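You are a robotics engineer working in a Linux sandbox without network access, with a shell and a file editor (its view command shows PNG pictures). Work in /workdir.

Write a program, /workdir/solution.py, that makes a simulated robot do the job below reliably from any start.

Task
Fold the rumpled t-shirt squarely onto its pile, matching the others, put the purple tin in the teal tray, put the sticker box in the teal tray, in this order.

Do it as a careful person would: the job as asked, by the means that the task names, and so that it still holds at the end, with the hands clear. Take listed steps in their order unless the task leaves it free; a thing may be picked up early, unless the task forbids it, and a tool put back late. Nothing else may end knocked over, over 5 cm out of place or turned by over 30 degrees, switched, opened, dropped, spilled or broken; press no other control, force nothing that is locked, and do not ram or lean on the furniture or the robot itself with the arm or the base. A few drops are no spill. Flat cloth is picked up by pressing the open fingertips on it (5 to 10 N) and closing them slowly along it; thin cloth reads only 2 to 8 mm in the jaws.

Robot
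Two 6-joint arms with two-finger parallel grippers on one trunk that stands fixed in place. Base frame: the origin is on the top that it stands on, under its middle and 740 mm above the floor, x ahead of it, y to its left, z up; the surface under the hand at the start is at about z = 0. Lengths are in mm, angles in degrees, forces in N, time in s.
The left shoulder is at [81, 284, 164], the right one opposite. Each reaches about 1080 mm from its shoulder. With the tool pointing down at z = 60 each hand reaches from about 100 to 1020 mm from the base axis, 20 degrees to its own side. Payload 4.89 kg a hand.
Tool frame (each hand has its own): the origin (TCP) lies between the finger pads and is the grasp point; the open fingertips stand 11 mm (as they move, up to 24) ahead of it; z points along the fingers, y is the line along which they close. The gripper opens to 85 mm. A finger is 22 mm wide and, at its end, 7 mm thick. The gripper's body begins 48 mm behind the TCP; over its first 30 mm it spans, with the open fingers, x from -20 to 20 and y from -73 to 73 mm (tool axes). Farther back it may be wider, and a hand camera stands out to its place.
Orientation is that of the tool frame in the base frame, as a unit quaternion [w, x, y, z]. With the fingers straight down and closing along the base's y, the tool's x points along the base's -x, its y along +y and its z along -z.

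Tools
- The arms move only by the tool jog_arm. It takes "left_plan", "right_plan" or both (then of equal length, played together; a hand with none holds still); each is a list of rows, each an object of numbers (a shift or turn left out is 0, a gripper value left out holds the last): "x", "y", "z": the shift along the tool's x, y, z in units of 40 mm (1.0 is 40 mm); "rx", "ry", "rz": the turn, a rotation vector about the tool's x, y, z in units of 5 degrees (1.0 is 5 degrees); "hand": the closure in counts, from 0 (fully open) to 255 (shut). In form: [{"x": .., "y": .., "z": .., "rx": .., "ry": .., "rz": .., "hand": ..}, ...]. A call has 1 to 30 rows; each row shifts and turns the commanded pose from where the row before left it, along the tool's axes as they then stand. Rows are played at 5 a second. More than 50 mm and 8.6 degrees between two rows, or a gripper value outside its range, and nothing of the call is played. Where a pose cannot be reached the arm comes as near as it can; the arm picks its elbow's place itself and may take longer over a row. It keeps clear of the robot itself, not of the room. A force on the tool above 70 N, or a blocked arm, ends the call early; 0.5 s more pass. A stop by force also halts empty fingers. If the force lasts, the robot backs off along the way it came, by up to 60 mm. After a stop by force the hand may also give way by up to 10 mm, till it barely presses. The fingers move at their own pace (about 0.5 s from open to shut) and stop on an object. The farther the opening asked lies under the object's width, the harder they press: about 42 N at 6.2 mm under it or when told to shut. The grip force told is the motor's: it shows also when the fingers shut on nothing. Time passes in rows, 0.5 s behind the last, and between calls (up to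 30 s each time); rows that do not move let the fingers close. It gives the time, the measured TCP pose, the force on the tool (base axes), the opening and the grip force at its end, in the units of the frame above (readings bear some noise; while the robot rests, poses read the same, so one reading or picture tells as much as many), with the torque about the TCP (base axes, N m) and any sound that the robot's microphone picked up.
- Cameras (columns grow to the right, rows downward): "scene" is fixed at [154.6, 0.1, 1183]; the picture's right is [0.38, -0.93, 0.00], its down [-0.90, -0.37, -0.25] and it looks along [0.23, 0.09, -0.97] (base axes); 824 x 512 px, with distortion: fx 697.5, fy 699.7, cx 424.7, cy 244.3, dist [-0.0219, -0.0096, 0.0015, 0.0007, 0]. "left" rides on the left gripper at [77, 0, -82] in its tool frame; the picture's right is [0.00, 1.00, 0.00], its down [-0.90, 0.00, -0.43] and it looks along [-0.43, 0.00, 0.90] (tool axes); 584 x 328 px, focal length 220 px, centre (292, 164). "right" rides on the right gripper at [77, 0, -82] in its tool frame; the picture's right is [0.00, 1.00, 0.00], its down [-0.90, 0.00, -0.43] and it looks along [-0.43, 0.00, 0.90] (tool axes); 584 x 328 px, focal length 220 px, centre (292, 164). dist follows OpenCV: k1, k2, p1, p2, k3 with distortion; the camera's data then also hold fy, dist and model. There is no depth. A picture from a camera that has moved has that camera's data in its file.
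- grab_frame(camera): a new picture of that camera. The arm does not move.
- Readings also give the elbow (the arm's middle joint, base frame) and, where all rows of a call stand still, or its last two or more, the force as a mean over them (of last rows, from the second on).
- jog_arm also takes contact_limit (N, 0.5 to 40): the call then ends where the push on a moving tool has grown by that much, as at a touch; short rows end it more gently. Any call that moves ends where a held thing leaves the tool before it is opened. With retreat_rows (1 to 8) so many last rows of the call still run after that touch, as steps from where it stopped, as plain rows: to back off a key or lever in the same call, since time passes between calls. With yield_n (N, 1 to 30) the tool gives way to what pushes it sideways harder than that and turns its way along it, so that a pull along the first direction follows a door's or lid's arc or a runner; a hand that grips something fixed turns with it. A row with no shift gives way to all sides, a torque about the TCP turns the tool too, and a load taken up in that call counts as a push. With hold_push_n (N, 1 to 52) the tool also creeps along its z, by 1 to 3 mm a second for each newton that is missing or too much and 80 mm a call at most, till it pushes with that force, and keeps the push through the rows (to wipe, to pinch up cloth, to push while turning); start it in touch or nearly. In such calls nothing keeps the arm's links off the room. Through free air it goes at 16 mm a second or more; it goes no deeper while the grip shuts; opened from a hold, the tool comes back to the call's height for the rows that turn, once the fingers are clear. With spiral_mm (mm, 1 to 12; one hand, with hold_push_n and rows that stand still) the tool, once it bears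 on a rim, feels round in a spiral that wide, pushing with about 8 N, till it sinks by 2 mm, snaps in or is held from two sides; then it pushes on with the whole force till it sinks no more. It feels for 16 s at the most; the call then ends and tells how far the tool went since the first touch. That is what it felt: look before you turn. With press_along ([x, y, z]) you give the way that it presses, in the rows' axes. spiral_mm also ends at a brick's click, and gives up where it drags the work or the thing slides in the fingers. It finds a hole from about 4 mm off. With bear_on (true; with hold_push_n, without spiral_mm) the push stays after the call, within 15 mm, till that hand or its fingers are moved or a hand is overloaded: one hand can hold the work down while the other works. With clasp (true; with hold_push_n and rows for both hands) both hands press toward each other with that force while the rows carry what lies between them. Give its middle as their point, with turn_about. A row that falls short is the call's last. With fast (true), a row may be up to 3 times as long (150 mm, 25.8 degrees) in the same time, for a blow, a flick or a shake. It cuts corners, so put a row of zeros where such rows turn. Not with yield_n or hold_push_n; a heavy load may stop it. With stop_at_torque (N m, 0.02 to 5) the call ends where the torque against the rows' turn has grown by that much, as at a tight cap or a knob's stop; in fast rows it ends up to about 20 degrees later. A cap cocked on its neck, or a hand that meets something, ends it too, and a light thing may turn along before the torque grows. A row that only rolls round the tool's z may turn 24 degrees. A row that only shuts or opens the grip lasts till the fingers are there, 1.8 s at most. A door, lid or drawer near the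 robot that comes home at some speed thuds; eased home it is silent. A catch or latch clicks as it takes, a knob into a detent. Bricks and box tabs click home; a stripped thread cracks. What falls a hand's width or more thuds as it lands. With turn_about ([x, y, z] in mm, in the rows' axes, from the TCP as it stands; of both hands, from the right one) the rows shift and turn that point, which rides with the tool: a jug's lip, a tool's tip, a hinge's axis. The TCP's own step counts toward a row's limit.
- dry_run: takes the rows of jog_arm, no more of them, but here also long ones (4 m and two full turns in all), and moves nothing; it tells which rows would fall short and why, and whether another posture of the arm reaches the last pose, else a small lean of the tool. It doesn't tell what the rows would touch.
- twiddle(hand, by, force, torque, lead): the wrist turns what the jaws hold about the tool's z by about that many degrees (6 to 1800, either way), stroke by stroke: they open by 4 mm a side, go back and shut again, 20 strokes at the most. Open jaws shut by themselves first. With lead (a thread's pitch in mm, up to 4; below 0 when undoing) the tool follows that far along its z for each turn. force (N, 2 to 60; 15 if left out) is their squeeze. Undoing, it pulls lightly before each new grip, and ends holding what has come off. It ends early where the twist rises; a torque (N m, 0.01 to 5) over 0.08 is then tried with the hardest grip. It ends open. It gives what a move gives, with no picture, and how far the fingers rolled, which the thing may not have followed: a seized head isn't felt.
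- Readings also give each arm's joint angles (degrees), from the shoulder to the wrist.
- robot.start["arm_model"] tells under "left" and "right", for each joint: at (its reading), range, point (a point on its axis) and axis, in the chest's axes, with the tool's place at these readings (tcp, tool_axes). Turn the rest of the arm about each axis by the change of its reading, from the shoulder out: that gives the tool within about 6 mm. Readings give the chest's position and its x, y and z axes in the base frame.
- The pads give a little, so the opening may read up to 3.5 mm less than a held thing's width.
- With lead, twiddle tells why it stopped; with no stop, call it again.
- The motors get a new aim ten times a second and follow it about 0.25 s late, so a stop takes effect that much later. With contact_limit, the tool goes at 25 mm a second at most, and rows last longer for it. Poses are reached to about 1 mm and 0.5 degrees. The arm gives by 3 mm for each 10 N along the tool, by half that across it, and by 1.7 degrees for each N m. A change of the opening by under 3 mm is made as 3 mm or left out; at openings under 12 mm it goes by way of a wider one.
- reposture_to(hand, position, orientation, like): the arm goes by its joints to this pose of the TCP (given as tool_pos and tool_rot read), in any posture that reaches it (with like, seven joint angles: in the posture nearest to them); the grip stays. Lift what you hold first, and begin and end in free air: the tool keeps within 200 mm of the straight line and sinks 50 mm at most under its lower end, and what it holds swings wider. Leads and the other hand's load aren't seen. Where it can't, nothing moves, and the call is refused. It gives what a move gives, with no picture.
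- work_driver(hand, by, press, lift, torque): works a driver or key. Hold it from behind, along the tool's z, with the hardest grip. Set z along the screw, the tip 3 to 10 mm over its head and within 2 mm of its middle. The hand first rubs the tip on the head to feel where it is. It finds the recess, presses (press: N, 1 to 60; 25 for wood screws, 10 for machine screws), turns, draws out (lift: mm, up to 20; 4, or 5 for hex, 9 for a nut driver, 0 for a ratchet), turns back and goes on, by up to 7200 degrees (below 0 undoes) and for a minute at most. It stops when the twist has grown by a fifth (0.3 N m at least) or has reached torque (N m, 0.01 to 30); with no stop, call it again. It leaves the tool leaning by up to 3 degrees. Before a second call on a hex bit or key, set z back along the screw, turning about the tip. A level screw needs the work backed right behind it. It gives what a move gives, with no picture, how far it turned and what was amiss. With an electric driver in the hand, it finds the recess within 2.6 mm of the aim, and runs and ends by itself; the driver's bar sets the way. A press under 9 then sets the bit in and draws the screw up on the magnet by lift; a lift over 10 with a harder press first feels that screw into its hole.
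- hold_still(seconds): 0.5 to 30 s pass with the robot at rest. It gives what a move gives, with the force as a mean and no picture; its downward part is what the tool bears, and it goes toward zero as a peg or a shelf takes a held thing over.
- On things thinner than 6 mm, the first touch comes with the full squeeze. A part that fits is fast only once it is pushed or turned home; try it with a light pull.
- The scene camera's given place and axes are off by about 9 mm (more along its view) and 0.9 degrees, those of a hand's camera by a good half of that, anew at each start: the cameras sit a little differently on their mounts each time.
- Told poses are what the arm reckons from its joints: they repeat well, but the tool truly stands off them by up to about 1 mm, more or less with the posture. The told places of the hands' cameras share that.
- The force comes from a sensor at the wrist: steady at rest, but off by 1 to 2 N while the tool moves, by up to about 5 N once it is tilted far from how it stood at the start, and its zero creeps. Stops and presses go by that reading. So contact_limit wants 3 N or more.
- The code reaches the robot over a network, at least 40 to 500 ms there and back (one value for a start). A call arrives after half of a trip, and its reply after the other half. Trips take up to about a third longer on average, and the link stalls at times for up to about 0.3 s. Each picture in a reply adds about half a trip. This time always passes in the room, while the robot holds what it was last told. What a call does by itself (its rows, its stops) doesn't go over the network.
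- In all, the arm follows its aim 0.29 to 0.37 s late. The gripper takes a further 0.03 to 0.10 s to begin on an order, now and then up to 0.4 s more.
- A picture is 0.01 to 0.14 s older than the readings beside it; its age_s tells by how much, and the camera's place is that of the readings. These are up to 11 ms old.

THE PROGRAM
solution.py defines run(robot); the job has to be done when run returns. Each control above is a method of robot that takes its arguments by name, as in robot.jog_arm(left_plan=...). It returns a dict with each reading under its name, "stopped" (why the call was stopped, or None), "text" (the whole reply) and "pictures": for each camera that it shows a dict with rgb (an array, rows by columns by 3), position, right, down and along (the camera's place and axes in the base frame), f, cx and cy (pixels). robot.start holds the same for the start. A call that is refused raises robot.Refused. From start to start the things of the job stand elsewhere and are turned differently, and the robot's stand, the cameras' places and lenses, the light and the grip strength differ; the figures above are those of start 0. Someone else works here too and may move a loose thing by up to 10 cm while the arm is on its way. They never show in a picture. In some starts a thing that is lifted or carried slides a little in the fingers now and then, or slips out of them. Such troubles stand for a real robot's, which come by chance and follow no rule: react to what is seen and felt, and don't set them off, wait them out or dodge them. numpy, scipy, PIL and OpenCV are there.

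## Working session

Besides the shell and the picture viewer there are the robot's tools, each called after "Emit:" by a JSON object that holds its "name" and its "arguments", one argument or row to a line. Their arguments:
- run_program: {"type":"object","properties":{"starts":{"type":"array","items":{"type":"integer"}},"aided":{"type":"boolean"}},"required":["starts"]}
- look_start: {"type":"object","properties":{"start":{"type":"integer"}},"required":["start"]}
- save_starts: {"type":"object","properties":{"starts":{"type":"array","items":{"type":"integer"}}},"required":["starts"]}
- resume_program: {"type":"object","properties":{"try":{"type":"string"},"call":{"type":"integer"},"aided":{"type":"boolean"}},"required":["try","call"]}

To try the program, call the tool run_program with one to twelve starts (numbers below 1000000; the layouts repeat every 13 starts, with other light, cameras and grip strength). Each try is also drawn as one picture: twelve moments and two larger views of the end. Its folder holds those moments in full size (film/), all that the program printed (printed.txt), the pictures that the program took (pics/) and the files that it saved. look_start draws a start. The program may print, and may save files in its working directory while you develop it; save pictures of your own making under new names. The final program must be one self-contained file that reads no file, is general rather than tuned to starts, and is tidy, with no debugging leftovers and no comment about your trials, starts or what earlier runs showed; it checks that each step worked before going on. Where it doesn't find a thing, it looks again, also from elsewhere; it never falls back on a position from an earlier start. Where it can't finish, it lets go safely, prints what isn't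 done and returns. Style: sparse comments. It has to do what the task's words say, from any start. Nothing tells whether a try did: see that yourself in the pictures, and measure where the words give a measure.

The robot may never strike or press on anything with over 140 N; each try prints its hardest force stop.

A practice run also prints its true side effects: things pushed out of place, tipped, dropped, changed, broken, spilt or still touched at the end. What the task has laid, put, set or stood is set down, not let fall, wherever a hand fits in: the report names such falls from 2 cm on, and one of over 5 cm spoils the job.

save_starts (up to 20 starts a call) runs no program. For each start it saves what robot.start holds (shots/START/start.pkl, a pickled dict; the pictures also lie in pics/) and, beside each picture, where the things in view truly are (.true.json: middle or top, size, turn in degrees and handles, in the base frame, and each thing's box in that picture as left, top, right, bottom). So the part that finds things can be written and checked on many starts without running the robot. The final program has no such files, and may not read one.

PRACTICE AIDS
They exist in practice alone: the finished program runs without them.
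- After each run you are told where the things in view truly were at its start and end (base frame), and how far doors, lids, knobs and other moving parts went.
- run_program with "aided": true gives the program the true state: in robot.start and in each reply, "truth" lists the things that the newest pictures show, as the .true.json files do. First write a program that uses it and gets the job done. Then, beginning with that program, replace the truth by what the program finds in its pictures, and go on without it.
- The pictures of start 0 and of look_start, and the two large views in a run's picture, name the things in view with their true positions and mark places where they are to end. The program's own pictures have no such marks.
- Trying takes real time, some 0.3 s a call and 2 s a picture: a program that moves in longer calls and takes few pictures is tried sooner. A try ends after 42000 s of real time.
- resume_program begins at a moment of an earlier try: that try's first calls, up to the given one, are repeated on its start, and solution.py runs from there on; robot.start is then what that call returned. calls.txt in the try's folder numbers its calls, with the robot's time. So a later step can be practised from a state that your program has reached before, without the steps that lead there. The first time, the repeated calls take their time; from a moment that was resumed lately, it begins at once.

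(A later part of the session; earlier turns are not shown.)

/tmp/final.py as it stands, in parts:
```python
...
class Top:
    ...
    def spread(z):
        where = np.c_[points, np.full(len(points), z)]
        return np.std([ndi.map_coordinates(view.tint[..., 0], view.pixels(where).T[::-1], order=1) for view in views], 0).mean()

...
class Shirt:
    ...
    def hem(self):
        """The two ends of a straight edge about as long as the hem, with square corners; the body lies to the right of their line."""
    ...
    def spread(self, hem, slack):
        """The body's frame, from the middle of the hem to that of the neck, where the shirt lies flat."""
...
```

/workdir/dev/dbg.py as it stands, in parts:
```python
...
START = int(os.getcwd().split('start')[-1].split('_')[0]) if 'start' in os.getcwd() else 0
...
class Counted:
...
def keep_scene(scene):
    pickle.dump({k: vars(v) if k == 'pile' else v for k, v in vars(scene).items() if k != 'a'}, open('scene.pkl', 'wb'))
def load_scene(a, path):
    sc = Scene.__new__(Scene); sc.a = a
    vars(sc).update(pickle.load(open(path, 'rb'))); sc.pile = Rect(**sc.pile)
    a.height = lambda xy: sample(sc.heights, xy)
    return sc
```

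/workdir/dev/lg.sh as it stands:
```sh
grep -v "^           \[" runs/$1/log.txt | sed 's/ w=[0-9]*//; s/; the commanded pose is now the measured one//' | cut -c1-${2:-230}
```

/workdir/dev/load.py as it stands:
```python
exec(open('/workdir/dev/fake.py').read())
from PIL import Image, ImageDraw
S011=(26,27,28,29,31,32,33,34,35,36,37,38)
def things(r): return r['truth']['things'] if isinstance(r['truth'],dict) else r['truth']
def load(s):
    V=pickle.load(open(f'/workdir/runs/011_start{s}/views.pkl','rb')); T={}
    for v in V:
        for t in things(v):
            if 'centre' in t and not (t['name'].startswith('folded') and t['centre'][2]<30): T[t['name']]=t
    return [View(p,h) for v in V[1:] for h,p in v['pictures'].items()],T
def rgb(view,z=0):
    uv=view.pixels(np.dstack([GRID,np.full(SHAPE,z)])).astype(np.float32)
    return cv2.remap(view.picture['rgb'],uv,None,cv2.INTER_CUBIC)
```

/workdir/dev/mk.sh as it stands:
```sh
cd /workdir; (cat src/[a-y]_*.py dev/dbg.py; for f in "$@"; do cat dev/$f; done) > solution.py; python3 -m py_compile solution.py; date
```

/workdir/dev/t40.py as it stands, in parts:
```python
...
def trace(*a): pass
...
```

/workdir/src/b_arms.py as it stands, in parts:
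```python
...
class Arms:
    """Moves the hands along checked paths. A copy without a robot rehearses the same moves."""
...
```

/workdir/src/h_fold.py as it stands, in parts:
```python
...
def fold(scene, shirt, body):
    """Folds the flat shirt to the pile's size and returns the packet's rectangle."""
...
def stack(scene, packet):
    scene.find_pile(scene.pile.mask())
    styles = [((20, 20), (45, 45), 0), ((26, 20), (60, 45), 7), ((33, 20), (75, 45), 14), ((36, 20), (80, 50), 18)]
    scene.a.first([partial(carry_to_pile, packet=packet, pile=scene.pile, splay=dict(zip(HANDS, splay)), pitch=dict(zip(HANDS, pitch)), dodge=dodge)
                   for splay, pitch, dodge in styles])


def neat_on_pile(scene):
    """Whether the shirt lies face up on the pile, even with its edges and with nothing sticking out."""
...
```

Emit:
{"name": "run_program", "arguments": {
  "starts": [0,1,28,3,4,5,32,33,34,35,10,12],
  "aided": true
}}

```text
start 0: the program ran to its end; ended at 51 s after 47 calls; force stops 0; side effects: none; picture: runs/024_start0/film.png
truly, at the start (base frame, mm): orange t-shirt middle [518.0, 59.0, 32.0], its own corners (two of the hem, then the upper outer ends) [[439.0, 55.0, 1.0], [511.0, 64.0, 1.0], [567.0, -39.0, 1.0], [463.0, 136.0, 1.0]], the middle of its top edge [602.0, 37.0, 5.0], 20% lying open; purple tin middle [596.0, -245.0, 9.0], turned 76.0 degrees; tee tray top [482.0, -266.0, 4.0], turned 88.0 degrees; sticker box middle [592.0, -350.0, 10.0], turned 119.0 degrees; teal tray middle [482.0, -266.0, 11.0], turned 88.0 degrees; shirt basket middle [378.0, 538.0, 45.0], turned 180.0 degrees; folded orange t-shirt middle [259.0, -294.0, 43.0], turned 96.0 degrees; folded orange t-shirt middle [257.0, -289.0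, 22.0], turned 93.0 degrees
truly, at the end (base frame, mm): orange t-shirt middle [518.0, 59.0, 32.0], its own corners (two of the hem, then the upper outer ends) [[439.0, 55.0, 1.0], [511.0, 64.0, 1.0], [567.0, -39.0, 1.0], [463.0, 136.0, 1.0]], the middle of its top edge [602.0, 37.0, 5.0], 20% lying open; purple tin middle [596.0, -245.0, 9.0], turned 76.0 degrees; tee tray top [482.0, -266.0, 4.0], turned 88.0 degrees; sticker box middle [592.0, -350.0, 10.0], turned 119.0 degrees

start 1: the program ran to its end; ended at 56 s after 47 calls; force stops 0; side effects: none; picture: runs/024_start1/film.png
truly, at the start (base frame, mm): orange t-shirt middle [512.0, 41.0, 32.0], its own corners (two of the hem, then the upper outer ends) [[591.0, 45.0, 1.0], [519.0, 36.0, 1.0], [463.0, 139.0, 1.0], [567.0, -36.0, 1.0]], the middle of its top edge [428.0, 63.0, 5.0], 20% lying open; purple tin middle [583.0, -261.0, 9.0], turned 79.0 degrees; tee tray top [482.0, -303.0, 4.0], turned 90.0 degrees; sticker box middle [574.0, -354.0, 10.0], turned 89.0 degrees; teal tray middle [482.0, -303.0, 11.0], turned 90.0 degrees; shirt basket middle [328.0, 511.0, 45.0], turned -174.0 degrees; folded orange t-shirt middle [264.0, -269.0, 43.0], turned 81.0 degrees; folded orange t-shirt middle [267.0, -256.0, 22.0], turned 78.0 degrees; shirt board middle [266.0, -264.0, 6.0], turned 79.0 degrees
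truly, at the end (base frame, mm): orange t-shirt middle [512.0, 41.0, 32.0], its own corners (two of the hem, then the upper outer ends) [[591.0, 45.0, 1.0], [519.0, 36.0, 1.0], [463.0, 139.0, 1.0], [567.0, -36.0, 1.0]], the middle of its top edge [428.0, 63.0, 5.0], 20% lying open; purple tin middle [583.0, -261.0, 9.0], turned 79.0 degrees; tee tray top [482.0, -303.0, 4.0], turned 90.0 degrees; sticker box middle [574.0, -354.0, 10.0], turned 89.0 degrees

start 28: the program ran to its end; ended at 49 s after 47 calls; force stops 0; side effects: none; picture: runs/024_start28/film.png
truly, at the start (base frame, mm): orange t-shirt middle [518.0, 109.0, 32.0], its own corners (two of the hem, then the upper outer ends) [[439.0, 105.0, 1.0], [511.0, 114.0, 1.0], [567.0, 11.0, 1.0], [463.0, 186.0, 1.0]], the middle of its top edge [602.0, 87.0, 5.0], 20% lying open; purple tin middle [590.0, -181.0, 9.0], turned 72.0 degrees; tee tray top [480.0, -260.0, 4.0], turned 90.0 degrees; sticker box middle [581.0, -296.0, 10.0], turned 102.0 degrees; teal tray middle [480.0, -260.0, 11.0], turned 90.0 degrees; shirt basket middle [356.0, 553.0, 45.0], turned -169.0 degrees
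truly, at the end (base frame, mm): orange t-shirt middle [518.0, 109.0, 32.0], its own corners (two of the hem, then the upper outer ends) [[439.0, 105.0, 1.0], [511.0, 114.0, 1.0], [567.0, 11.0, 1.0], [463.0, 186.0, 1.0]], the middle of its top edge [602.0, 87.0, 5.0], 20% lying open; purple tin middle [590.0, -181.0, 9.0], turned 72.0 degrees; tee tray top [480.0, -260.0, 4.0], turned 90.0 degrees; sticker box middle [581.0, -296.0, 10.0], turned 102.0 degrees

start 3: the program ran to its end; ended at 56 s after 47 calls; force stops 0; side effects: none; picture: runs/024_start3/film.png
truly, at the start (base frame, mm): orange t-shirt middle [512.0, 41.0, 32.0], its own corners (two of the hem, then the upper outer ends) [[591.0, 45.0, 1.0], [519.0, 36.0, 1.0], [463.0, 139.0, 1.0], [567.0, -36.0, 1.0]], the middle of its top edge [428.0, 63.0, 5.0], 20% lying open; purple tin middle [598.0, -255.0, 9.0], turned 102.0 degrees; tee tray top [483.0, -280.0, 4.0], turned 89.0 degrees; sticker box middle [587.0, -357.0, 10.0], turned 95.0 degrees; teal tray middle [483.0, -280.0, 11.0], turned 89.0 degrees; folded orange t-shirt middle [264.0, -226.0, 43.0], turned 86.0 degrees; folded orange t-shirt middle [266.0, -214.0, 22.0], turned 84.0 degrees; shirt board middle [265.0, -221.0, 6.0], turned 85.0 degrees
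truly, at the end (base frame, mm): orange t-shirt middle [512.0, 41.0, 32.0], its own corners (two of the hem, then the upper outer ends) [[591.0, 45.0, 1.0], [519.0, 36.0, 1.0], [463.0, 139.0, 1.0], [567.0, -36.0, 1.0]], the middle of its top edge [428.0, 63.0, 5.0], 20% lying open; purple tin middle [598.0, -255.0, 9.0], turned 102.0 degrees; tee tray top [483.0, -280.0, 4.0], turned 89.0 degrees; sticker box middle [587.0, -357.0, 10.0], turned 95.0 degrees

start 4: the program ran to its end; ended at 47 s after 47 calls; force stops 0; side effects: none; picture: runs/024_start4/film.png
truly, at the start (base frame, mm): orange t-shirt middle [518.0, 59.0, 32.0], its own corners (two of the hem, then the upper outer ends) [[439.0, 55.0, 1.0], [511.0, 64.0, 1.0], [567.0, -39.0, 1.0], [463.0, 136.0, 1.0]], the middle of its top edge [602.0, 37.0, 5.0], 20% lying open; purple tin middle [606.0, -232.0, 9.0], turned 83.0 degrees; tee tray top [480.0, -310.0, 4.0], turned 90.0 degrees; sticker box middle [573.0, -350.0, 10.0], turned 90.0 degrees; teal tray middle [480.0, -310.0, 11.0], turned 90.0 degrees; folded orange t-shirt middle [267.0, -251.0, 43.0], turned 96.0 degrees; folded orange t-shirt middle [265.0, -246.0, 22.0], turned 93.0 degrees; shirt board middle [268.0, -245.0, 6.0], turned 95.0 degrees; shirt basket middle [386.0, 534.0, 45.0], turned -179.0 degrees
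truly, at the end (base frame, mm): orange t-shirt middle [518.0, 59.0, 32.0], its own corners (two of the hem, then the upper outer ends) [[439.0, 55.0, 1.0], [511.0, 64.0, 1.0], [567.0, -39.0, 1.0], [463.0, 136.0, 1.0]], the middle of its top edge [602.0, 37.0, 5.0], 20% lying open; purple tin middle [606.0, -232.0, 9.0], turned 83.0 degrees; tee tray top [480.0, -310.0, 4.0], turned 90.0 degrees; sticker box middle [573.0, -350.0, 10.0], turned 90.0 degrees

start 5: the program ran to its end; ended at 60 s after 47 calls; force stops 0; side effects: none; picture: runs/024_start5/film.png
truly, at the start (base frame, mm): orange t-shirt middle [518.0, 59.0, 32.0], its own corners (two of the hem, then the upper outer ends) [[439.0, 55.0, 1.0], [511.0, 64.0, 1.0], [567.0, -39.0, 1.0], [463.0, 136.0, 1.0]], the middle of its top edge [602.0, 37.0, 5.0], 20% lying open; purple tin middle [610.0, -241.0, 9.0], turned 86.0 degrees; tee tray top [474.0, -305.0, 4.0], turned 90.0 degrees; sticker box middle [587.0, -339.0, 10.0], turned 89.0 degrees; teal tray middle [474.0, -305.0, 11.0], turned 90.0 degrees; folded orange t-shirt middle [260.0, -241.0, 43.0], turned 86.0 degrees; folded orange t-shirt middle [262.0, -229.0, 22.0], turned 83.0 degrees; shirt board middle [261.0, -236.0, 6.0], turned 85.0 degrees; shirt basket middle [327.0, 500.0, 45.0], turned -168.0 degrees
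truly, at the end (base frame, mm): orange t-shirt middle [518.0, 59.0, 32.0], its own corners (two of the hem, then the upper outer ends) [[439.0, 55.0, 1.0], [511.0, 64.0, 1.0], [567.0, -39.0, 1.0], [463.0, 136.0, 1.0]], the middle of its top edge [602.0, 37.0, 5.0], 20% lying open; purple tin middle [610.0, -241.0, 9.0], turned 86.0 degrees; tee tray top [474.0, -305.0, 4.0], turned 90.0 degrees; sticker box middle [587.0, -339.0, 10.0], turned 89.0 degrees

start 32: the program ran to its end; ended at 61 s after 48 calls; force stops 0; side effects: none; picture: runs/024_start32/film.png
truly, at the start (base frame, mm): orange t-shirt middle [518.0, -141.0, 32.0], its own corners (two of the hem, then the upper outer ends) [[439.0, -145.0, 1.0], [511.0, -136.0, 1.0], [567.0, -239.0, 1.0], [463.0, -64.0, 1.0]], the middle of its top edge [602.0, -163.0, 5.0], 20% lying open; purple tin middle [580.0, -444.0, 9.0], turned 102.0 degrees; tee tray top [480.0, -510.0, 4.0], turned 90.0 degrees; sticker box middle [604.0, -543.0, 10.0], turned 78.0 degrees; teal tray middle [480.0, -510.0, 11.0], turned 90.0 degrees; folded orange t-shirt middle [282.0, -557.0, 43.0], turned 92.0 degrees; folded orange t-shirt middle [282.0, -550.0, 22.0], turned 90.0 degrees; shirt board middle [283.0, -552.0, 6.0], turned 91.0 degrees; shirt basket middle [333.0, 297.0, 45.0], turned 169.0 degrees
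truly, at the end (base frame, mm): orange t-shirt middle [518.0, -141.0, 32.0], its own corners (two of the hem, then the upper outer ends) [[439.0, -145.0, 1.0], [511.0, -136.0, 1.0], [567.0, -239.0, 1.0], [463.0, -64.0, 1.0]], the middle of its top edge [602.0, -163.0, 5.0], 20% lying open; purple tin middle [580.0, -444.0, 9.0], turned 102.0 degrees; tee tray top [480.0, -510.0, 4.0], turned 90.0 degrees; sticker box middle [604.0, -543.0, 10.0], turned 78.0 degrees

start 33: the program ran to its end; ended at 69 s after 54 calls; force stops 0; side effects: none; picture: runs/024_start33/film.png
truly, at the start (base frame, mm): orange t-shirt middle [512.0, -159.0, 32.0], its own corners (two of the hem, then the upper outer ends) [[591.0, -154.0, 1.0], [519.0, -163.0, 1.0], [463.0, -61.0, 1.0], [567.0, -236.0, 1.0]], the middle of its top edge [428.0, -137.0, 5.0], 20% lying open; purple tin middle [607.0, -438.0, 9.0], turned 81.0 degrees; tee tray top [476.0, -519.0, 4.0], turned 93.0 degrees; sticker box middle [576.0, -555.0, 10.0], turned 90.0 degrees; teal tray middle [476.0, -519.0, 11.0], turned 93.0 degrees; folded orange t-shirt middle [258.0, -566.0, 43.0], turned 84.0 degrees; folded orange t-shirt middle [260.0, -553.0, 22.0], turned 81.0 degrees; shirt basket middle [379.0, 293.0, 45.0], turned 178.0 degrees; shirt board middle [260.0, -562.0, 6.0], turned 83.0 degrees
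truly, at the end (base frame, mm): orange t-shirt middle [512.0, -159.0, 32.0], its own corners (two of the hem, then the upper outer ends) [[591.0, -154.0, 1.0], [519.0, -163.0, 1.0], [463.0, -61.0, 1.0], [567.0, -236.0, 1.0]], the middle of its top edge [428.0, -137.0, 5.0], 20% lying open; purple tin middle [607.0, -438.0, 9.0], turned 81.0 degrees; tee tray top [476.0, -519.0, 4.0], turned 93.0 degrees; sticker box middle [576.0, -555.0, 10.0], turned 90.0 degrees

start 34: the program ran to its end; ended at 59 s after 47 calls; force stops 0; side effects: none; picture: runs/024_start34/film.png
truly, at the start (base frame, mm): orange t-shirt middle [512.0, 91.0, 32.0], its own corners (two of the hem, then the upper outer ends) [[591.0, 95.0, 1.0], [519.0, 86.0, 1.0], [463.0, 189.0, 1.0], [567.0, 14.0, 1.0]], the middle of its top edge [428.0, 113.0, 5.0], 20% lying open; purple tin middle [576.0, -217.0, 9.0], turned 86.0 degrees; tee tray top [480.0, -260.0, 4.0], turned 90.0 degrees; sticker box middle [574.0, -305.0, 10.0], turned 83.0 degrees; teal tray middle [480.0, -260.0, 11.0], turned 90.0 degrees
truly, at the end (base frame, mm): orange t-shirt middle [512.0, 91.0, 32.0], its own corners (two of the hem, then the upper outer ends) [[591.0, 95.0, 1.0], [519.0, 86.0, 1.0], [463.0, 189.0, 1.0], [567.0, 14.0, 1.0]], the middle of its top edge [428.0, 113.0, 5.0], 20% lying open; purple tin middle [576.0, -217.0, 9.0], turned 86.0 degrees; tee tray top [480.0, -260.0, 4.0], turned 90.0 degrees; sticker box middle [574.0, -305.0, 10.0], turned 83.0 degrees

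start 35: the program ran to its end; ended at 63 s after 47 calls; force stops 0; side effects: none; picture: runs/024_start35/film.png
truly, at the start (base frame, mm): orange t-shirt middle [518.0, 109.0, 32.0], its own corners (two of the hem, then the upper outer ends) [[439.0, 105.0, 1.0], [511.0, 114.0, 1.0], [567.0, 11.0, 1.0], [463.0, 186.0, 1.0]], the middle of its top edge [602.0, 87.0, 5.0], 20% lying open; purple tin middle [602.0, -181.0, 9.0], turned 94.0 degrees; tee tray top [478.0, -168.0, 4.0], turned 88.0 degrees; sticker box middle [597.0, -303.0, 10.0], turned 96.0 degrees; teal tray middle [478.0, -168.0, 11.0], turned 88.0 degrees; shirt basket middle [377.0, 538.0, 45.0], turned 177.0 degrees; folded orange t-shirt middle [247.0, -180.0, 43.0], turned 73.0 degrees; folded orange t-shirt middle [252.0, -174.0, 22.0], turned 70.0 degrees
truly, at the end (base frame, mm): orange t-shirt middle [518.0, 109.0, 32.0], its own corners (two of the hem, then the upper outer ends) [[439.0, 105.0, 1.0], [511.0, 114.0, 1.0], [567.0, 11.0, 1.0], [463.0, 186.0, 1.0]], the middle of its top edge [602.0, 87.0, 5.0], 20% lying open; purple tin middle [602.0, -181.0, 9.0], turned 94.0 degrees; tee tray top [478.0, -168.0, 4.0], turned 88.0 degrees; sticker box middle [597.0, -303.0, 10.0], turned 96.0 degrees

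start 10: the program ran to its end; ended at 50 s after 47 calls; force stops 0; side effects: none; picture: runs/024_start10/film.png
truly, at the start (base frame, mm): orange t-shirt middle [518.0, 59.0, 32.0], its own corners (two of the hem, then the upper outer ends) [[439.0, 55.0, 1.0], [511.0, 64.0, 1.0], [567.0, -39.0, 1.0], [463.0, 136.0, 1.0]], the middle of its top edge [602.0, 37.0, 5.0], 20% lying open; purple tin middle [585.0, -228.0, 9.0], turned 91.0 degrees; tee tray top [473.0, -309.0, 4.0], turned 88.0 degrees; sticker box middle [597.0, -340.0, 10.0], turned 106.0 degrees; teal tray middle [473.0, -309.0, 11.0], turned 88.0 degrees; folded orange t-shirt middle [266.0, -281.0, 43.0], turned 92.0 degrees; shirt basket middle [349.0, 489.0, 45.0], turned -164.0 degrees; folded orange t-shirt middle [266.0, -273.0, 22.0], turned 90.0 degrees; shirt board middle [267.0, -276.0, 6.0], turned 91.0 degrees
truly, at the end (base frame, mm): orange t-shirt middle [518.0, 59.0, 32.0], its own corners (two of the hem, then the upper outer ends) [[439.0, 55.0, 1.0], [511.0, 64.0, 1.0], [567.0, -39.0, 1.0], [463.0, 136.0, 1.0]], the middle of its top edge [602.0, 37.0, 5.0], 20% lying open; purple tin middle [585.0, -228.0, 9.0], turned 91.0 degrees; tee tray top [473.0, -309.0, 4.0], turned 88.0 degrees; sticker box middle [597.0, -340.0, 10.0], turned 106.0 degrees

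start 12: the program ran to its end; ended at 48 s after 47 calls; force stops 0; side effects: none; picture: runs/024_start12/film.png
truly, at the start (base frame, mm): orange t-shirt middle [518.0, 59.0, 32.0], its own corners (two of the hem, then the upper outer ends) [[439.0, 55.0, 1.0], [511.0, 64.0, 1.0], [567.0, -39.0, 1.0], [463.0, 136.0, 1.0]], the middle of its top edge [602.0, 37.0, 5.0], 20% lying open; purple tin middle [582.0, -223.0, 9.0], turned 88.0 degrees; tee tray top [453.0, -322.0, 4.0], turned 89.0 degrees; sticker box middle [552.0, -348.0, 10.0], turned 90.0 degrees; teal tray middle [453.0, -322.0, 11.0], turned 89.0 degrees; folded orange t-shirt middle [236.0, -240.0, 43.0], turned 86.0 degrees; folded orange t-shirt middle [237.0, -228.0, 22.0], turned 84.0 degrees; shirt basket middle [337.0, 531.0, 45.0], turned 178.0 degrees
truly, at the end (base frame, mm): orange t-shirt middle [518.0, 59.0, 32.0], its own corners (two of the hem, then the upper outer ends) [[439.0, 55.0, 1.0], [511.0, 64.0, 1.0], [567.0, -39.0, 1.0], [463.0, 136.0, 1.0]], the middle of its top edge [602.0, 37.0, 5.0], 20% lying open; purple tin middle [582.0, -223.0, 9.0], turned 88.0 degrees; tee tray top [453.0, -322.0, 4.0], turned 89.0 degrees; sticker box middle [552.0, -348.0, 10.0], turned 90.0 degrees
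```

```bash
cd /workdir; for s in 0 1 28 3 4 5 32 33 34 35 10 12; do echo "== $s: $(grep PICK runs/024_start$s/log.txt | awk '{n=$(NF-4); if (n !~ /^0\// || $NF>0) {sub(/^PICK /,""); sub(/ leeway 0/,""); sub(/ vetoes 0/,""); printf "%s; ", $0}}')"; done; grep -h -B1 VETO runs/024_start3[235]/log.txt | cut -c1-200
```

```text
== 0: hem wrong 3/27; fold-1,212 1/20; fold-1,232 1/20; 
== 1: hem wrong 3/27; fold-1,212 1/20; fold-1,232 1/20; 
== 28: hem wrong 3/27; fold-1,212 2/20; fold-1,232 5/20; 
== 3: hem wrong 3/27; fold-1,212 2/20; fold-1,232 2/20; 
== 4: hem wrong 3/27; fold-1,212 1/20; fold-1,232 1/20; 
== 5: hem wrong 3/27; fold-1,212 2/20; fold-1,232 1/20; 
== 32: stack165 2/4; stack178 2/4; stack190 2/4; ends 5/80 vetoes 1; side1,200 4/80; side1,650 4/80; side-1,200 4/80; side-1,650 4/80; hem wrong 3/35; sleeves 4/80; fold1,212 2/20; fold1,232 2/20; hemfold 1/4; 
== 33: stack165 2/4; stack178 2/4; stack190 2/4; ends 4/80 vetoes 2; side1,200 4/80 vetoes 1; side1,650 4/80 vetoes 1; side-1,200 4/80 vetoes 1; side-1,650 4/80 vetoes 1; hem wrong 3/35; sleeves 4/80 vetoes 1; fold1,212 2/20; fold1,232 2/20; hemfold 1/4; 
== 34: hem wrong 3/27; fold-1,212 1/20; fold-1,232 1/20; 
== 35: ends 4/80; side1,200 4/80; side1,650 4/80; side-1,200 4/80; side-1,650 4/80; hem wrong 3/27; sleeves 4/80; fold-1,212 2/20; fold-1,232 2/20; hemfold 1/4; 
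== 10: hem wrong 3/27; fold1,212 1/20; fold-1,212 1/20; fold-1,232 5/20; 
== 12: hem wrong 3/27; fold-1,212 2/20; fold-1,232 1/20; 
cannot too near the other arm at [ 543. -367.  400.]
VETO left hand would fall short: row 10 (row 10: the arm would meet the other arm; short by 25.0 mm and 0.0 degrees; another posture of the arm reaches the last pose) [[[347, -44, 319], [529, -214, 31
--
TRY ends
VETO right hand would fall short: row 22 (row 22: the arm would meet the robot's body; short by 20.0 mm and 0.0 degrees; another posture of the arm reaches the last pose) [[[347, -30, 319], [529, -200
VETO right hand would fall short: row 19 (row 19: the arm would meet the robot's body; short by 19.0 mm and 0.0 degrees; another posture of the arm reaches the last pose) [[[513, -18, 343], [367, -212
--
TRY side1,200
VETO right hand would fall short: row 20 (row 20: the arm would meet the robot's body; short by 20.0 mm and 0.0 degrees; another posture of the arm reaches the last pose) [[[448, 30, 426], [438, -260,
--
TRY side1,650
VETO right hand would fall short: row 19 (row 19: the arm would meet the robot's body; short by 20.0 mm and 0.0 degrees; another posture of the arm reaches the last pose) [[[435, 28, 295], [550, -262,
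--
TRY side-1,200
VETO right hand would fall short: row 20 (row 20: the arm would meet the robot's body; short by 20.0 mm and 0.0 degrees; another posture of the arm reaches the last pose) [[[339, 32, 311], [437, -258,
--
TRY side-1,650
VETO right hand would fall short: row 20 (row 20: the arm would meet the robot's body; short by 20.0 mm and 0.0 degrees; another posture of the arm reaches the last pose) [[[492, 31, 379], [444, -259,
--
TRY sleeves
VETO right hand would fall short: row 21 (row 21: the arm would meet the robot's body; short by 19.0 mm and 0.0 degrees; another posture of the arm reaches the last pose) [[[471, 36, 380], [471, -266,
```

```bash
cd /workdir; cat dev/e14.py; cat > dev/e16.py <<'E'


def run(robot):
    a = Arms(Counted(robot))
    scene = load_scene(a, f'/workdir/runs/023_start{START}/scene.pkl')
    keep_scene(scene)
    shirt = scene.shirt()
    body = shirt.spread(shirt.hem(), 0)
    stack(scene, fold(scene, shirt, body))
    trace(neat_on_pile(scene))
E
sh dev/mk.sh e16.py; sed -n 100,106p runs/023_start137/calls.txt
```

```text
PATIENCE = 45
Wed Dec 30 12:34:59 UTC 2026
100 174.4 s dry_run
101 175.4 s jog_arm
102 175.6 s dry_run
103 181.4 s jog_arm
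104 181.6 s grab_frame
105 181.8 s grab_frame
106 182.9 s dry_run
```

Emit:
{"name": "resume_program", "arguments": {
  "try": "023_start137",
  "call": 103,
  "aided": true
}}

```text
start 137: the program ran to its end; ended at 332 s after 92 calls; force stops 0; side effects: none; picture: runs/025_start137/film.png
truly, at the start (base frame, mm): orange t-shirt middle [512.0, -159.0, 32.0], its own corners (two of the hem, then the upper outer ends) [[591.0, -155.0, 1.0], [519.0, -164.0, 1.0], [463.0, -61.0, 1.0], [567.0, -236.0, 1.0]], the middle of its top edge [428.0, -137.0, 5.0], 20% lying open; purple tin middle [607.0, -439.0, 9.0], turned 81.0 degrees; tee tray top [476.0, -519.0, 4.0], turned 93.0 degrees; sticker box middle [576.0, -555.0, 10.0], turned 90.0 degrees; folded orange t-shirt middle [258.0, -566.0, 43.0], turned 84.0 degrees; shirt basket middle [379.0, 293.0, 45.0], turned 178.0 degrees; folded orange t-shirt middle [260.0, -553.0, 22.0], turned 81.0 degrees
truly, at the end (base frame, mm): orange t-shirt middle [272.0, -569.0, 69.0], its own corners (two of the hem, then the upper outer ends) [[183.0, -654.0, 54.0], [211.0, -529.0, 70.0], [266.0, -531.0, 73.0], [230.0, -544.0, 73.0]], the middle of its top edge [144.0, -554.0, 54.0], 29% lying open; purple tin middle [607.0, -439.0, 9.0], turned 81.0 degrees; tee tray top [476.0, -519.0, 4.0], turned 93.0 degrees; sticker box middle [576.0, -555.0, 10.0], turned 90.0 degrees; teal tray middle [476.0, -519.0, 11.0], turned 93.0 degrees; folded orange t-shirt middle [258.0, -567.0, 43.0], turned 84.0 degrees; folded orange t-shirt middle [260.0, -553.0, 22.0], turned 81.0 degrees; shirt board middle [259.0, -562.0, 6.0], turned 83.0 degrees; shirt basket middle [379.0, 293.0, 45.0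], turned 178.0 degrees
```

```bash
cd /workdir; sh dev/lg.sh 025_start137 200 | grep -v "^KEEP" | cut -c1-200; python3 dev/ks.py 025 137 360
```

```text
    #2 t=182.8 n=2  | l [450, 28, 440] e=[0, 0, 0] F=[-0.2, 0.3, -0.6] g=85.1/0.0 | r [450, -262, 440] e=[0, 0, 0] F=[0.4, 0.3, -0.4] g=85.1/0.1  
spread [215, -116] 1.7 L 437 W 302 neck -2 full 0.998 sleeves 201 creased 0.007 slack 0
cannot too near the other arm at [ 226. -104.   51.]
cannot too near the other arm at [ 227. -123.   70.]
    #7 t=188.3 n=14  | l [222, 36, 103] e=[0, 0, 0] F=[-0.4, 0.3, 0.2] g=25.6/0.0 | r [549, 49, 103] e=[0, -1, 0] F=[0.4, -0.4, 0.1] g=25.9/0.1  
    #8 t=189.5 n=2  | l [222, 36, 53] e=[0, 0, 0] F=[-0.5, -0.3, 0.5] g=25.6/0.0 | r [549, 49, 53] e=[0, 0, 0] F=[0.1, -0.1, 0.8] g=25.9/0.1  
    #9 t=191.1 n=2 {'contact_limit': 12} | l [222, 36, 33] e=[0, 0, 0] F=[-0.1, -0.3, 0.7] g=25.6/0.1 | r [549, 49, 33] e=[0, 0, 0] F=[0.3, -0.1, 0.2] g=25.9/0.0  
    #10 t=198.2 n=6 {'hold_push_n': 7.0} | l [223, 36, 26] e=[1, 0, -7] F=[-0.4, -1.5, 5.9] g=3.2/3.8 | r [549, 48, 27] e=[0, -1, -6] F=[0.2, -1.0, 7.1] g=2.6/35.1  
    #11 t=200.5 n=7  | l [226, -102, 34] e=[-1, 0, -3] F=[0.5, -0.8, 0.3] g=1.9/34.8 | r [552, -83, 35] e=[-1, 0, -2] F=[1.2, 0.1, -0.6] g=2.6/34.8  
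    #12 t=201.7 n=1  | l [226, -101, 34] e=[-1, 0, -3] F=[-0.1, -0.6, 0.2] g=22.1/0.1  
    #13 t=202.8 n=2  | l [226, -109, 119] e=[-1, 1, -2] F=[0.5, -0.5, -0.4] g=22.1/0.0  
    #14 t=206.2 n=13  | l [508, -10, 327] e=[-1, 1, -3] F=[-0.4, -0.1, 0.0] g=85.1/0.1  
EXCESS 1 11.0 sleeve 169 out 165 lean 15
    #17 t=208.3 n=4  | r [553, -102, 36] e=[-1, 1, -2] F=[1.3, 0.0, 0.1] g=2.6/35.2  
EXCESS 1 3.5 sleeve 169 out 165 lean 15
    #20 t=210.4 n=4  | r [553, -109, 36] e=[0, 1, -1] F=[1.2, 0.3, 0.1] g=2.6/34.8  
EXCESS 1 1.5 sleeve 169 out 165 lean 15
    #22 t=212.0 n=1  | r [553, -109, 36] e=[-1, 1, -2] F=[0.9, 0.2, -0.1] g=22.4/0.1  
    #23 t=213.2 n=2  | r [553, -117, 119] e=[-1, 0, -2] F=[1.1, 0.8, -0.6] g=22.4/0.1  
    #25 t=214.3 n=1  | r [553, -117, 148] e=[-1, 1, -2] F=[1.1, 0.4, -0.7] g=22.4/0.0  
    #27 t=218.1 n=14  | l [450, 29, 437] e=[0, 1, -3] F=[0.1, -0.3, 0.2] g=85.1/0.0 | r [449, -260, 439] e=[-1, 2, -1] F=[0.2, 0.2, -0.2] g=85.1/0.0  
RECT [428, -172] 1.7 449 316 0.751 [[-203.0, 147.0, -93.0], [-140.0, 156.0, -93.0], [-77.0, 158.0, -93.0], [-14.0, 156.0, -92.0], [49.0, 154.0, -131.0], [112.0, 146.0, -158.0], [175.0, 136.0, -74.0]]
    #32 t=223.6 n=15  | l [559, -306, 100] e=[0, 1, -3] F=[-0.3, -0.4, 0.5] g=25.9/0.2 | r [228, -258, 102] e=[-2, 2, -1] F=[0.2, -0.5, 0.3] g=26.2/0.2  
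    #33 t=224.8 n=2  | l [559, -306, 51] e=[0, 0, -2] F=[-0.5, 0.3, 0.5] g=25.9/0.0 | r [228, -258, 51] e=[-2, 2, -1] F=[0.1, 0.1, -0.1] g=26.2/0.1  
    #34 t=226.4 n=2 {'contact_limit': 12} | l [559, -306, 31] e=[0, 0, -2] F=[0.2, -0.2, 0.3] g=25.9/0.1 | r [228, -258, 31] e=[-2, 2, -2] F=[-0.4, 0.0, 0.3] g=26.2/0.0  
    #35 t=229.6 n=6 {'hold_push_n': 7.0} | r [228, -259, 27] e=[-2, 1, -6] F=[-0.3, -0.5, 7.2] g=2.6/34.6 | l [560, -306, 27] e=[0, 0, -6] F=[-0.3, 0.0, 6.5] g=1.9/34.8  
    #36 t=232.3 n=9  | l [552, -72, 28] e=[-1, 1, -3] F=[-0.9, -0.7, 1.3] g=1.9/35.2 | r [223, -126, 31] e=[0, 0, 0] F=[-1.8, -2.9, 11.7] g=2.6/35.2  
    #37 t=234.4 n=1  | r [223, -126, 33] e=[-1, 0, 2] F=[-1.9, -0.7, 2.9] g=22.4/0.1  
    #38 t=235.6 n=2  | r [222, -104, 105] e=[-1, -1, -1] F=[-2.5, -0.4, 0.8] g=22.4/0.1  
    #39 t=238.3 n=9  | r [515, -206, 327] e=[0, -2, -3] F=[0.0, -0.1, -0.1] g=84.8/0.2  
EXCESS -1 1.0 sleeve 214 out 205 lean 45
    #41 t=239.9 n=1  | l [552, -73, 29] e=[-1, 1, -2] F=[-0.7, -0.4, 3.5] g=22.4/0.1  
    #42 t=241.1 n=2  | l [552, -50, 103] e=[0, 1, -3] F=[0.0, -0.1, 0.1] g=22.1/0.0  
    #44 t=242.2 n=1  | l [552, -50, 147] e=[0, 1, -3] F=[-0.7, -0.1, -0.1] g=22.1/0.0  
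    #46 t=246.3 n=15  | l [450, 28, 437] e=[0, 0, -3] F=[-0.4, -0.5, -0.5] g=85.1/0.1 | r [450, -264, 437] e=[0, -2, -3] F=[0.7, 0.3, -0.5] g=84.8/0.1  
RECT [425, -105] 1.7 447 185 0.863 [[-202.0, 80.0, -64.0], [-139.0, 90.0, -72.0], [-77.0, 93.0, -82.0], [-14.0, 91.0, -86.0], [49.0, 87.0, -90.0], [111.0, 83.0, -92.0], [174.0, 71.0, -90.0]]
STRIP -1.0 178
cannot too near the other arm at [209. -43. 150.]
cannot too near the other arm at [209. -43. 150.]
cannot too near the other arm at [209. -43. 150.]
cannot too near the other arm at [209. -43. 150.]
cannot too near the other arm at [209. -43. 150.]
cannot too near the other arm at [209. -43. 150.]
cannot too near the other arm at [209. -43. 150.]
cannot too near the other arm at [209. -43. 150.]
cannot too near the other arm at [209. -43. 150.]
cannot no way to reach it
cannot too near the other arm at [209. -43. 150.]
cannot too near the other arm at [209. -43. 150.]
cannot too near the other arm at [209. -43. 150.]
cannot too near the other arm at [209. -43. 150.]
cannot too near the other arm at [209. -43. 150.]
cannot too near the other arm at [209. -43. 150.]
cannot too near the other arm at [209. -43. 150.]
cannot too near the other arm at [209. -43. 150.]
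cannot too near the other arm at [209. -43. 150.]
cannot no way to reach it
cannot too near the other arm at [209. -43. 150.]
cannot too near the other arm at [209. -43. 150.]
cannot too near the other arm at [209. -43. 150.]
cannot too near the other arm at [209. -43. 150.]
cannot too near the other arm at [209. -43. 150.]
cannot too near the other arm at [209. -43. 150.]
cannot too near the other arm at [209. -43. 150.]
cannot too near the other arm at [209. -43. 150.]
cannot too near the other arm at [209. -43. 150.]
cannot no way to reach it
cannot too near the other arm at [209. -43. 150.]
cannot too near the other arm at [209. -43. 150.]
cannot too near the other arm at [209. -43. 150.]
cannot too near the other arm at [209. -43. 150.]
cannot too near the other arm at [209. -43. 150.]
cannot too near the other arm at [209. -43. 150.]
cannot too near the other arm at [209. -43. 150.]
cannot too near the other arm at [209. -43. 150.]
cannot too near the other arm at [209. -43. 150.]
cannot no way to reach it
cannot too near the other arm at [209. -43. 150.]
cannot too near the other arm at [209. -43. 150.]
cannot too near the other arm at [209. -43. 150.]
cannot too near the other arm at [209. -43. 150.]
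cannot too near the other arm at [209. -43. 150.]
cannot too near the other arm at [209. -43. 150.]
cannot too near the other arm at [209. -43. 150.]
cannot too near the other arm at [209. -43. 150.]
cannot too near the other arm at [209. -43. 150.]
cannot the left hand cannot reach [655. -51.  73.]
cannot too near the other arm at [209. -43. 150.]
cannot too near the other arm at [209. -43. 150.]
cannot too near the other arm at [209. -43. 150.]
cannot too near the other arm at [209. -43. 150.]
cannot too near the other arm at [209. -43. 150.]
cannot too near the other arm at [209. -43. 150.]
cannot too near the other arm at [209. -43. 150.]
cannot too near the other arm at [209. -43. 150.]
cannot too near the other arm at [209. -43. 150.]
cannot too near the other arm at [209. -43. 150.]
cannot too near the other arm at [209. -43. 150.]
cannot too near the other arm at [209. -43. 150.]
cannot too near the other arm at [209. -43. 150.]
cannot too near the other arm at [209. -43. 150.]
cannot too near the other arm at [209. -43. 150.]
cannot too near the other arm at [209. -43. 150.]
cannot too near the other arm at [209. -43. 150.]
cannot too near the other arm at [209. -43. 150.]
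    #51 t=256.5 n=10  | l [208, -42, 103] e=[-1, 1, -3] F=[-0.3, -0.3, 0.3] g=25.9/0.0 | r [214, -161, 105] e=[-1, 0, -1] F=[0.8, -0.1, 0.2] g=25.6/0.2  
    #52 t=257.7 n=2  | l [209, -43, 53] e=[0, 0, -3] F=[-0.2, 0.1, 0.6] g=25.9/0.0 | r [215, -161, 55] e=[0, 0, -1] F=[0.2, -0.6, 0.0] g=25.6/0.0  
    #53 t=259.3 n=2 {'contact_limit': 12} | l [209, -42, 34] e=[0, 1, -2] F=[-0.1, -0.1, 1.2] g=25.9/0.3 | r [214, -161, 35] e=[0, 0, -1] F=[0.4, -0.2, 0.3] g=25.6/0.1  
    #54 t=261.9 n=6 {'hold_push_n': 7.0} | l [209, -43, 28] e=[0, 0, -8] F=[0.6, 0.4, 5.4] g=1.6/35.1 | r [215, -161, 29] e=[0, 0, -7] F=[1.1, 1.1, 5.5] g=1.9/34.7  
    #55 t=266.8 n=20  | l [628, -52, 41] e=[-1, -1, -4] F=[-0.3, -0.7, 0.7] g=1.9/34.8 | r [618, -168, 42] e=[-1, 0, -2] F=[-0.2, -0.1, -2.0] g=1.9/35.1  
    #56 t=268.0 n=1  | l [628, -52, 41] e=[-1, -1, -4] F=[-0.1, -0.4, 0.9] g=21.8/0.0 | r [618, -168, 42] e=[-1, 0, -2] F=[0.3, -0.1, -2.1] g=22.1/0.1  
    #57 t=269.2 n=2  | l [646, -52, 121] e=[-1, -1, -3] F=[0.6, -1.2, 0.4] g=22.1/0.1 | r [637, -169, 123] e=[0, 1, -1] F=[-0.2, -0.5, -2.2] g=22.1/0.1  
    #59 t=270.3 n=1  | l [646, -52, 147] e=[-1, -1, -3] F=[0.2, -0.7, 0.7] g=22.1/0.0 | r [636, -169, 148] e=[-1, 0, -2] F=[0.2, -0.8, -2.4] g=22.1/0.0  
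    #61 t=273.1 n=9  | l [450, 26, 438] e=[0, -2, -2] F=[-0.2, -0.1, -0.4] g=85.1/0.1 | r [449, -261, 438] e=[-1, 1, -2] F=[0.4, -0.1, -0.6] g=85.1/0.0  
RECT [527, -106] -1.0 225 181 0.895 [[-91.0, 90.0, -90.0], [-65.0, 90.0, -90.0], [-40.0, 91.0, -90.0], [-14.0, 87.0, -89.0], [12.0, 88.0, -91.0], [37.0, 84.0, -86.0], [63.0, 80.0, -84.0]]
    #65 t=277.8 n=12  | l [400, 282, 468] e=[0, -2, -2] F=[0.1, -0.2, 0.6] g=30.1/0.1  
    #66 t=281.4 n=14  | r [415, -637, 339] e=[-2, 1, -1] F=[-0.2, -0.1, -1.3] g=85.1/0.1  
    #69 t=283.6 n=5  | r [415, -496, 338] e=[-1, 1, -2] F=[0.0, -0.4, -1.8] g=85.1/0.0  
cannot too near the other arm at [ 253. -409.  308.]
cannot too near the other arm at [ 232. -442.  305.]
    #73 t=289.3 n=14  | l [436, -26, 108] e=[0, 0, -3] F=[-0.2, -0.2, 0.5] g=46.1/0.1 | r [432, -173, 109] e=[-1, 1, -2] F=[-1.4, -0.5, 1.4] g=46.4/0.1  
    #74 t=290.6 n=2  | l [435, -26, 58] e=[-1, 0, -3] F=[-0.9, -0.4, 0.5] g=46.1/0.1 | r [432, -173, 59] e=[-1, 1, -3] F=[-1.0, -0.1, 0.4] g=46.4/0.1  
    #75 t=292.2 n=2 {'contact_limit': 12} | l [435, -26, 38] e=[-1, -1, -3] F=[-0.2, 0.0, 0.8] g=46.1/0.1 | r [432, -173, 39] e=[-2, 1, -2] F=[-0.8, 0.0, 1.0] g=46.4/0.1  
    #76 t=301.4 n=9 {'hold_push_n': 9.5} | l [436, -32, 32] e=[0, -6, -9] F=[-0.1, -0.1, 11.2] g=9.0/18.6 | r [433, -176, 33] e=[-1, -2, -9] F=[-0.7, 0.9, 10.7] g=6.7/13.6  
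    #77 t=304.0 n=9  | l [506, -28, 303] e=[0, -1, -5] F=[0.0, -1.2, -0.2] g=8.0/16.1 | r [504, -177, 307] e=[1, -2, -4] F=[-0.8, 0.9, 0.1] g=6.4/11.8  
    #78 t=308.4 n=17  | l [224, -459, 291] e=[-1, 0, -5] F=[0.7, -2.2, 1.0] g=7.7/14.4 | r [205, -604, 301] e=[0, -2, -3] F=[-1.3, 1.3, -0.6] g=6.1/11.2  
    #79 t=310.3 n=5  | l [177, -479, 280] e=[-2, 0, -5] F=[0.8, -2.2, 1.1] g=7.7/14.4 | r [160, -621, 292] e=[1, -1, -2] F=[-1.2, 0.6, -1.4] g=6.1/11.1  
    #80 t=311.7 n=3  | l [177, -479, 280] e=[-2, 0, -5] F=[1.0, -2.2, 0.8] g=7.7/14.2 | r [160, -621, 292] e=[1, -1, -2] F=[-1.5, 0.2, -1.1] g=6.1/11.1  
    #81 t=316.4 n=16  | l [367, -500, 84] e=[-4, -1, 3] F=[-6.7, -0.7, 15.0] g=7.7/32.0 | r [360, -648, 81] e=[-1, -1, -2] F=[-5.0, 1.1, 6.0] g=7.0/15.5  
    #82 t=319.0 n=1  | l [367, -500, 87] e=[-4, -1, 5] F=[0.4, -0.7, 0.4] g=29.4/0.1 | r [361, -648, 82] e=[1, -1, 0] F=[-1.3, -0.7, -1.0] g=29.4/0.2  
    #83 t=320.2 n=2  | l [380, -483, 154] e=[-2, 0, -6] F=[-0.3, -1.0, 0.3] g=29.4/0.0 | r [377, -639, 157] e=[0, -2, -4] F=[-1.2, -0.3, -1.4] g=29.4/0.0  
    #86 t=321.5 n=1  | l [380, -483, 165] e=[-2, 0, -5] F=[-0.4, -0.5, 0.2] g=29.4/0.0  
    #87 t=326.6 n=20  | l [402, 283, 467] e=[2, -2, -3] F=[-0.2, -0.4, 0.0] g=29.4/0.2  
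    #88 t=330.0 n=13  | r [417, -641, 337] e=[1, -2, -3] F=[0.2, -0.1, -1.5] g=84.8/0.0  
    #91 t=332.2 n=5  | r [417, -500, 336] e=[1, -2, -4] F=[0.6, -0.2, -1.7] g=84.8/0.1  
PILE over [[far, left], [near, right]] [[-1.0, 2.0], [15.0, 14.0]] bulge [4, 8] aside -7 logo 4348 [-11.75018607  -6.62224036] top 42.0
True
```

View /workdir/pics/v.png

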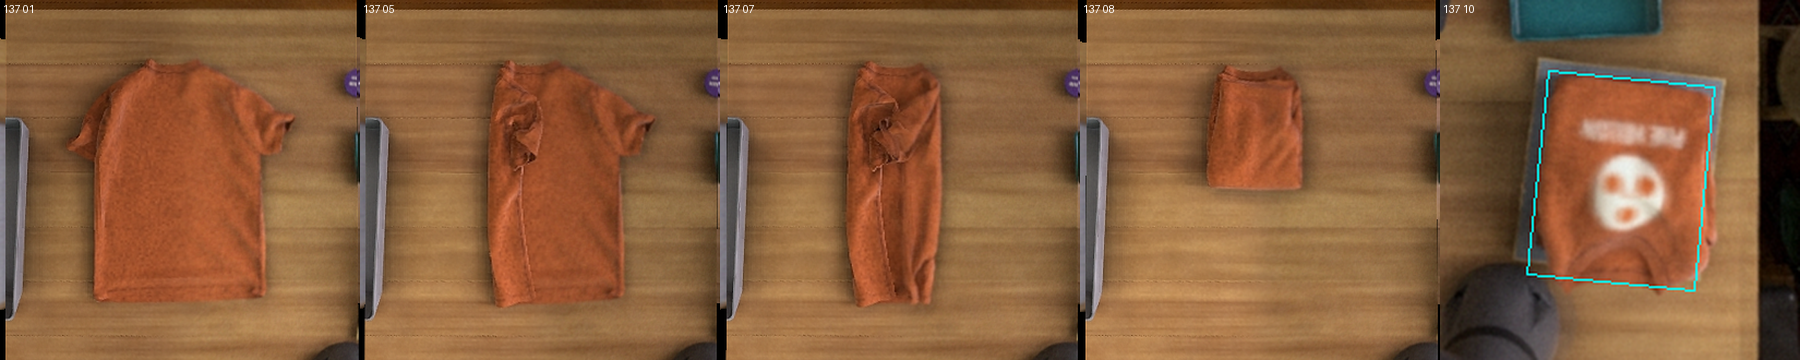

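```bash
cd /workdir; for f in runs/023_start1*/log.txt runs/025*/log.txt; do grep -B1 "^STRIP" $f | grep RECT | python3 -c "
import sys,re,ast
for l in sys.stdin:
    e=ast.literal_eval(l[l.index('[['):]); print('$f'[5:17],[int(a-b) for _,a,b in e])"; done; sh dev/lg.sh 023_start137 | sed -n '/KEEP 10 /,/KEEP 13/p' | cut -c1-190
```

```text
023_start130 [164, 177, 177, 182, 186, 186, 181]
023_start131 [166, 168, 166, 166, 166, 168, 168]
023_start132 [158, 164, 167, 167, 170, 167, 158]
023_start133 [158, 166, 170, 168, 170, 169, 156]
023_start134 [146, 150, 153, 151, 161, 182, 136]
023_start134 [164, 169, 170, 174, 174, 174, 170]
023_start135 [159, 162, 167, 168, 172, 175, 172]
023_start135 [154, 170, 173, 174, 173, 186, 178]
023_start136 [163, 164, 162, 160, 158, 159, 155]
023_start136 [162, 168, 168, 164, 160, 160, 158]
023_start137 [175, 182, 186, 182, 178, 175, 162]
023_start137 [166, 172, 174, 172, 168, 166, 162]
023_start138 [154, 160, 162, 158, 160, 156, 154]
023_start139 [162, 164, 166, 168, 168, 168, 170]
023_start140 [167, 174, 182, 180, 180, 174, 166]
023_start141 [160, 162, 163, 162, 162, 163, 162]
025_start137 [144, 162, 175, 177, 177, 175, 161]
KEEP 10 shirt call 130 t 212.0 None
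RECT [428, -172] 1.7 450 317 0.752 [[-203.0, 149.0, -91.0], [-140.0, 155.0, -93.0], [-77.0, 157.0, -93.0], [-14.0, 157.0, -91.0], [49.0, 156.0, -131.0], [112.0, 148.0, -159.0], [175.0, 140.0
    #133 t=217.4 n=15  | l [561, -302, 100] e=[1, 2, -3] F=[-0.5, -0.4, 0.6] g=25.9/0.0 | r [227, -256, 98] e=[-2, 2, -5] F=[0.5, 0.1, 0.3] g=26.2/0.0  
    #134 t=218.6 n=2  | l [561, -302, 50] e=[1, 3, -3] F=[0.1, 0.2, 0.7] g=25.9/0.1 | r [227, -256, 48] e=[-2, 2, -4] F=[0.0, 0.3, 0.2] g=26.2/0.0  
    #135 t=220.2 n=2 {'contact_limit': 12} | l [561, -302, 30] e=[1, 3, -3] F=[-0.3, 0.1, 0.4] g=25.9/0.0 | r [227, -256, 29] e=[-3, 2, -4] F=[0.0, 0.2, 0.4] g=26.2/0.1  
    #136 t=232.2 n=6 {'hold_push_n': 7.0} | r [228, -256, 27] e=[-2, 2, -5] F=[1.2, 0.2, 5.6] g=2.9/7.2 | l [561, -302, 26] e=[1, 2, -7] F=[-1.2, 1.5, 7.8] g=0.0/27.6  
    #137 t=233.1 n=1  | l [559, -304, 50] e=[0, 1, -3] F=[-0.1, -0.7, -0.2] g=25.9/0.1  
    #138 t=234.7 n=2 {'contact_limit': 12} | l [559, -304, 29] e=[0, 1, -4] F=[0.1, -0.2, 0.5] g=25.9/0.0  
    #139 t=237.3 n=6 {'hold_push_n': 9.5} | l [560, -304, 26] e=[0, 0, -7] F=[0.4, 1.0, 8.2] g=1.9/34.7  
    #140 t=240.0 n=9  | l [552, -75, 26] e=[-1, 0, -5] F=[-0.7, -0.7, 3.1] g=1.9/34.4 | r [222, -127, 28] e=[-1, 0, -3] F=[-2.6, -0.2, 1.7] g=2.9/7.0  
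    #141 t=241.2 n=1  | r [222, -127, 29] e=[-1, 0, -2] F=[-2.5, -0.6, 3.9] g=22.1/0.0  
    #142 t=242.3 n=2  | r [222, -105, 104] e=[-1, 0, -3] F=[-2.0, -0.2, 1.0] g=21.8/0.0  
    #143 t=246.0 n=14  | r [514, -203, 327] e=[0, 1, -3] F=[0.4, -0.5, -0.3] g=85.1/0.2  
KEEP 11 edge call 144 t 246.0 
EXCESS -1 10.0 sleeve 212 out 205 lean 45
    #146 t=248.1 n=4  | l [552, -57, 26] e=[-1, 0, -5] F=[-0.7, 0.1, 4.3] g=1.9/34.4  
KEEP 12 edge call 147 t 248.1 
EXCESS -1 1.0 sleeve 212 out 205 lean 45
    #148 t=249.6 n=1  | l [552, -56, 26] e=[-1, 1, -5] F=[-0.3, 0.0, 4.0] g=22.7/0.0  
    #149 t=250.9 n=2  | l [552, -34, 101] e=[0, 0, -6] F=[-0.2, 0.1, 0.2] g=22.1/0.0  
    #151 t=252.0 n=1  | l [551, -34, 144] e=[0, 0, -6] F=[-0.4, -0.3, 0.1] g=22.1/0.0  
    #153 t=256.1 n=15  | l [450, 28, 434] e=[0, 0, -6] F=[-0.3, 0.3, 0.2] g=85.1/0.2 | r [450, -260, 438] e=[0, 2, -2] F=[0.2, -0.3, -0.3] g=85.1/0.0  
KEEP 13 shirt call 155 t 256.1 None
```

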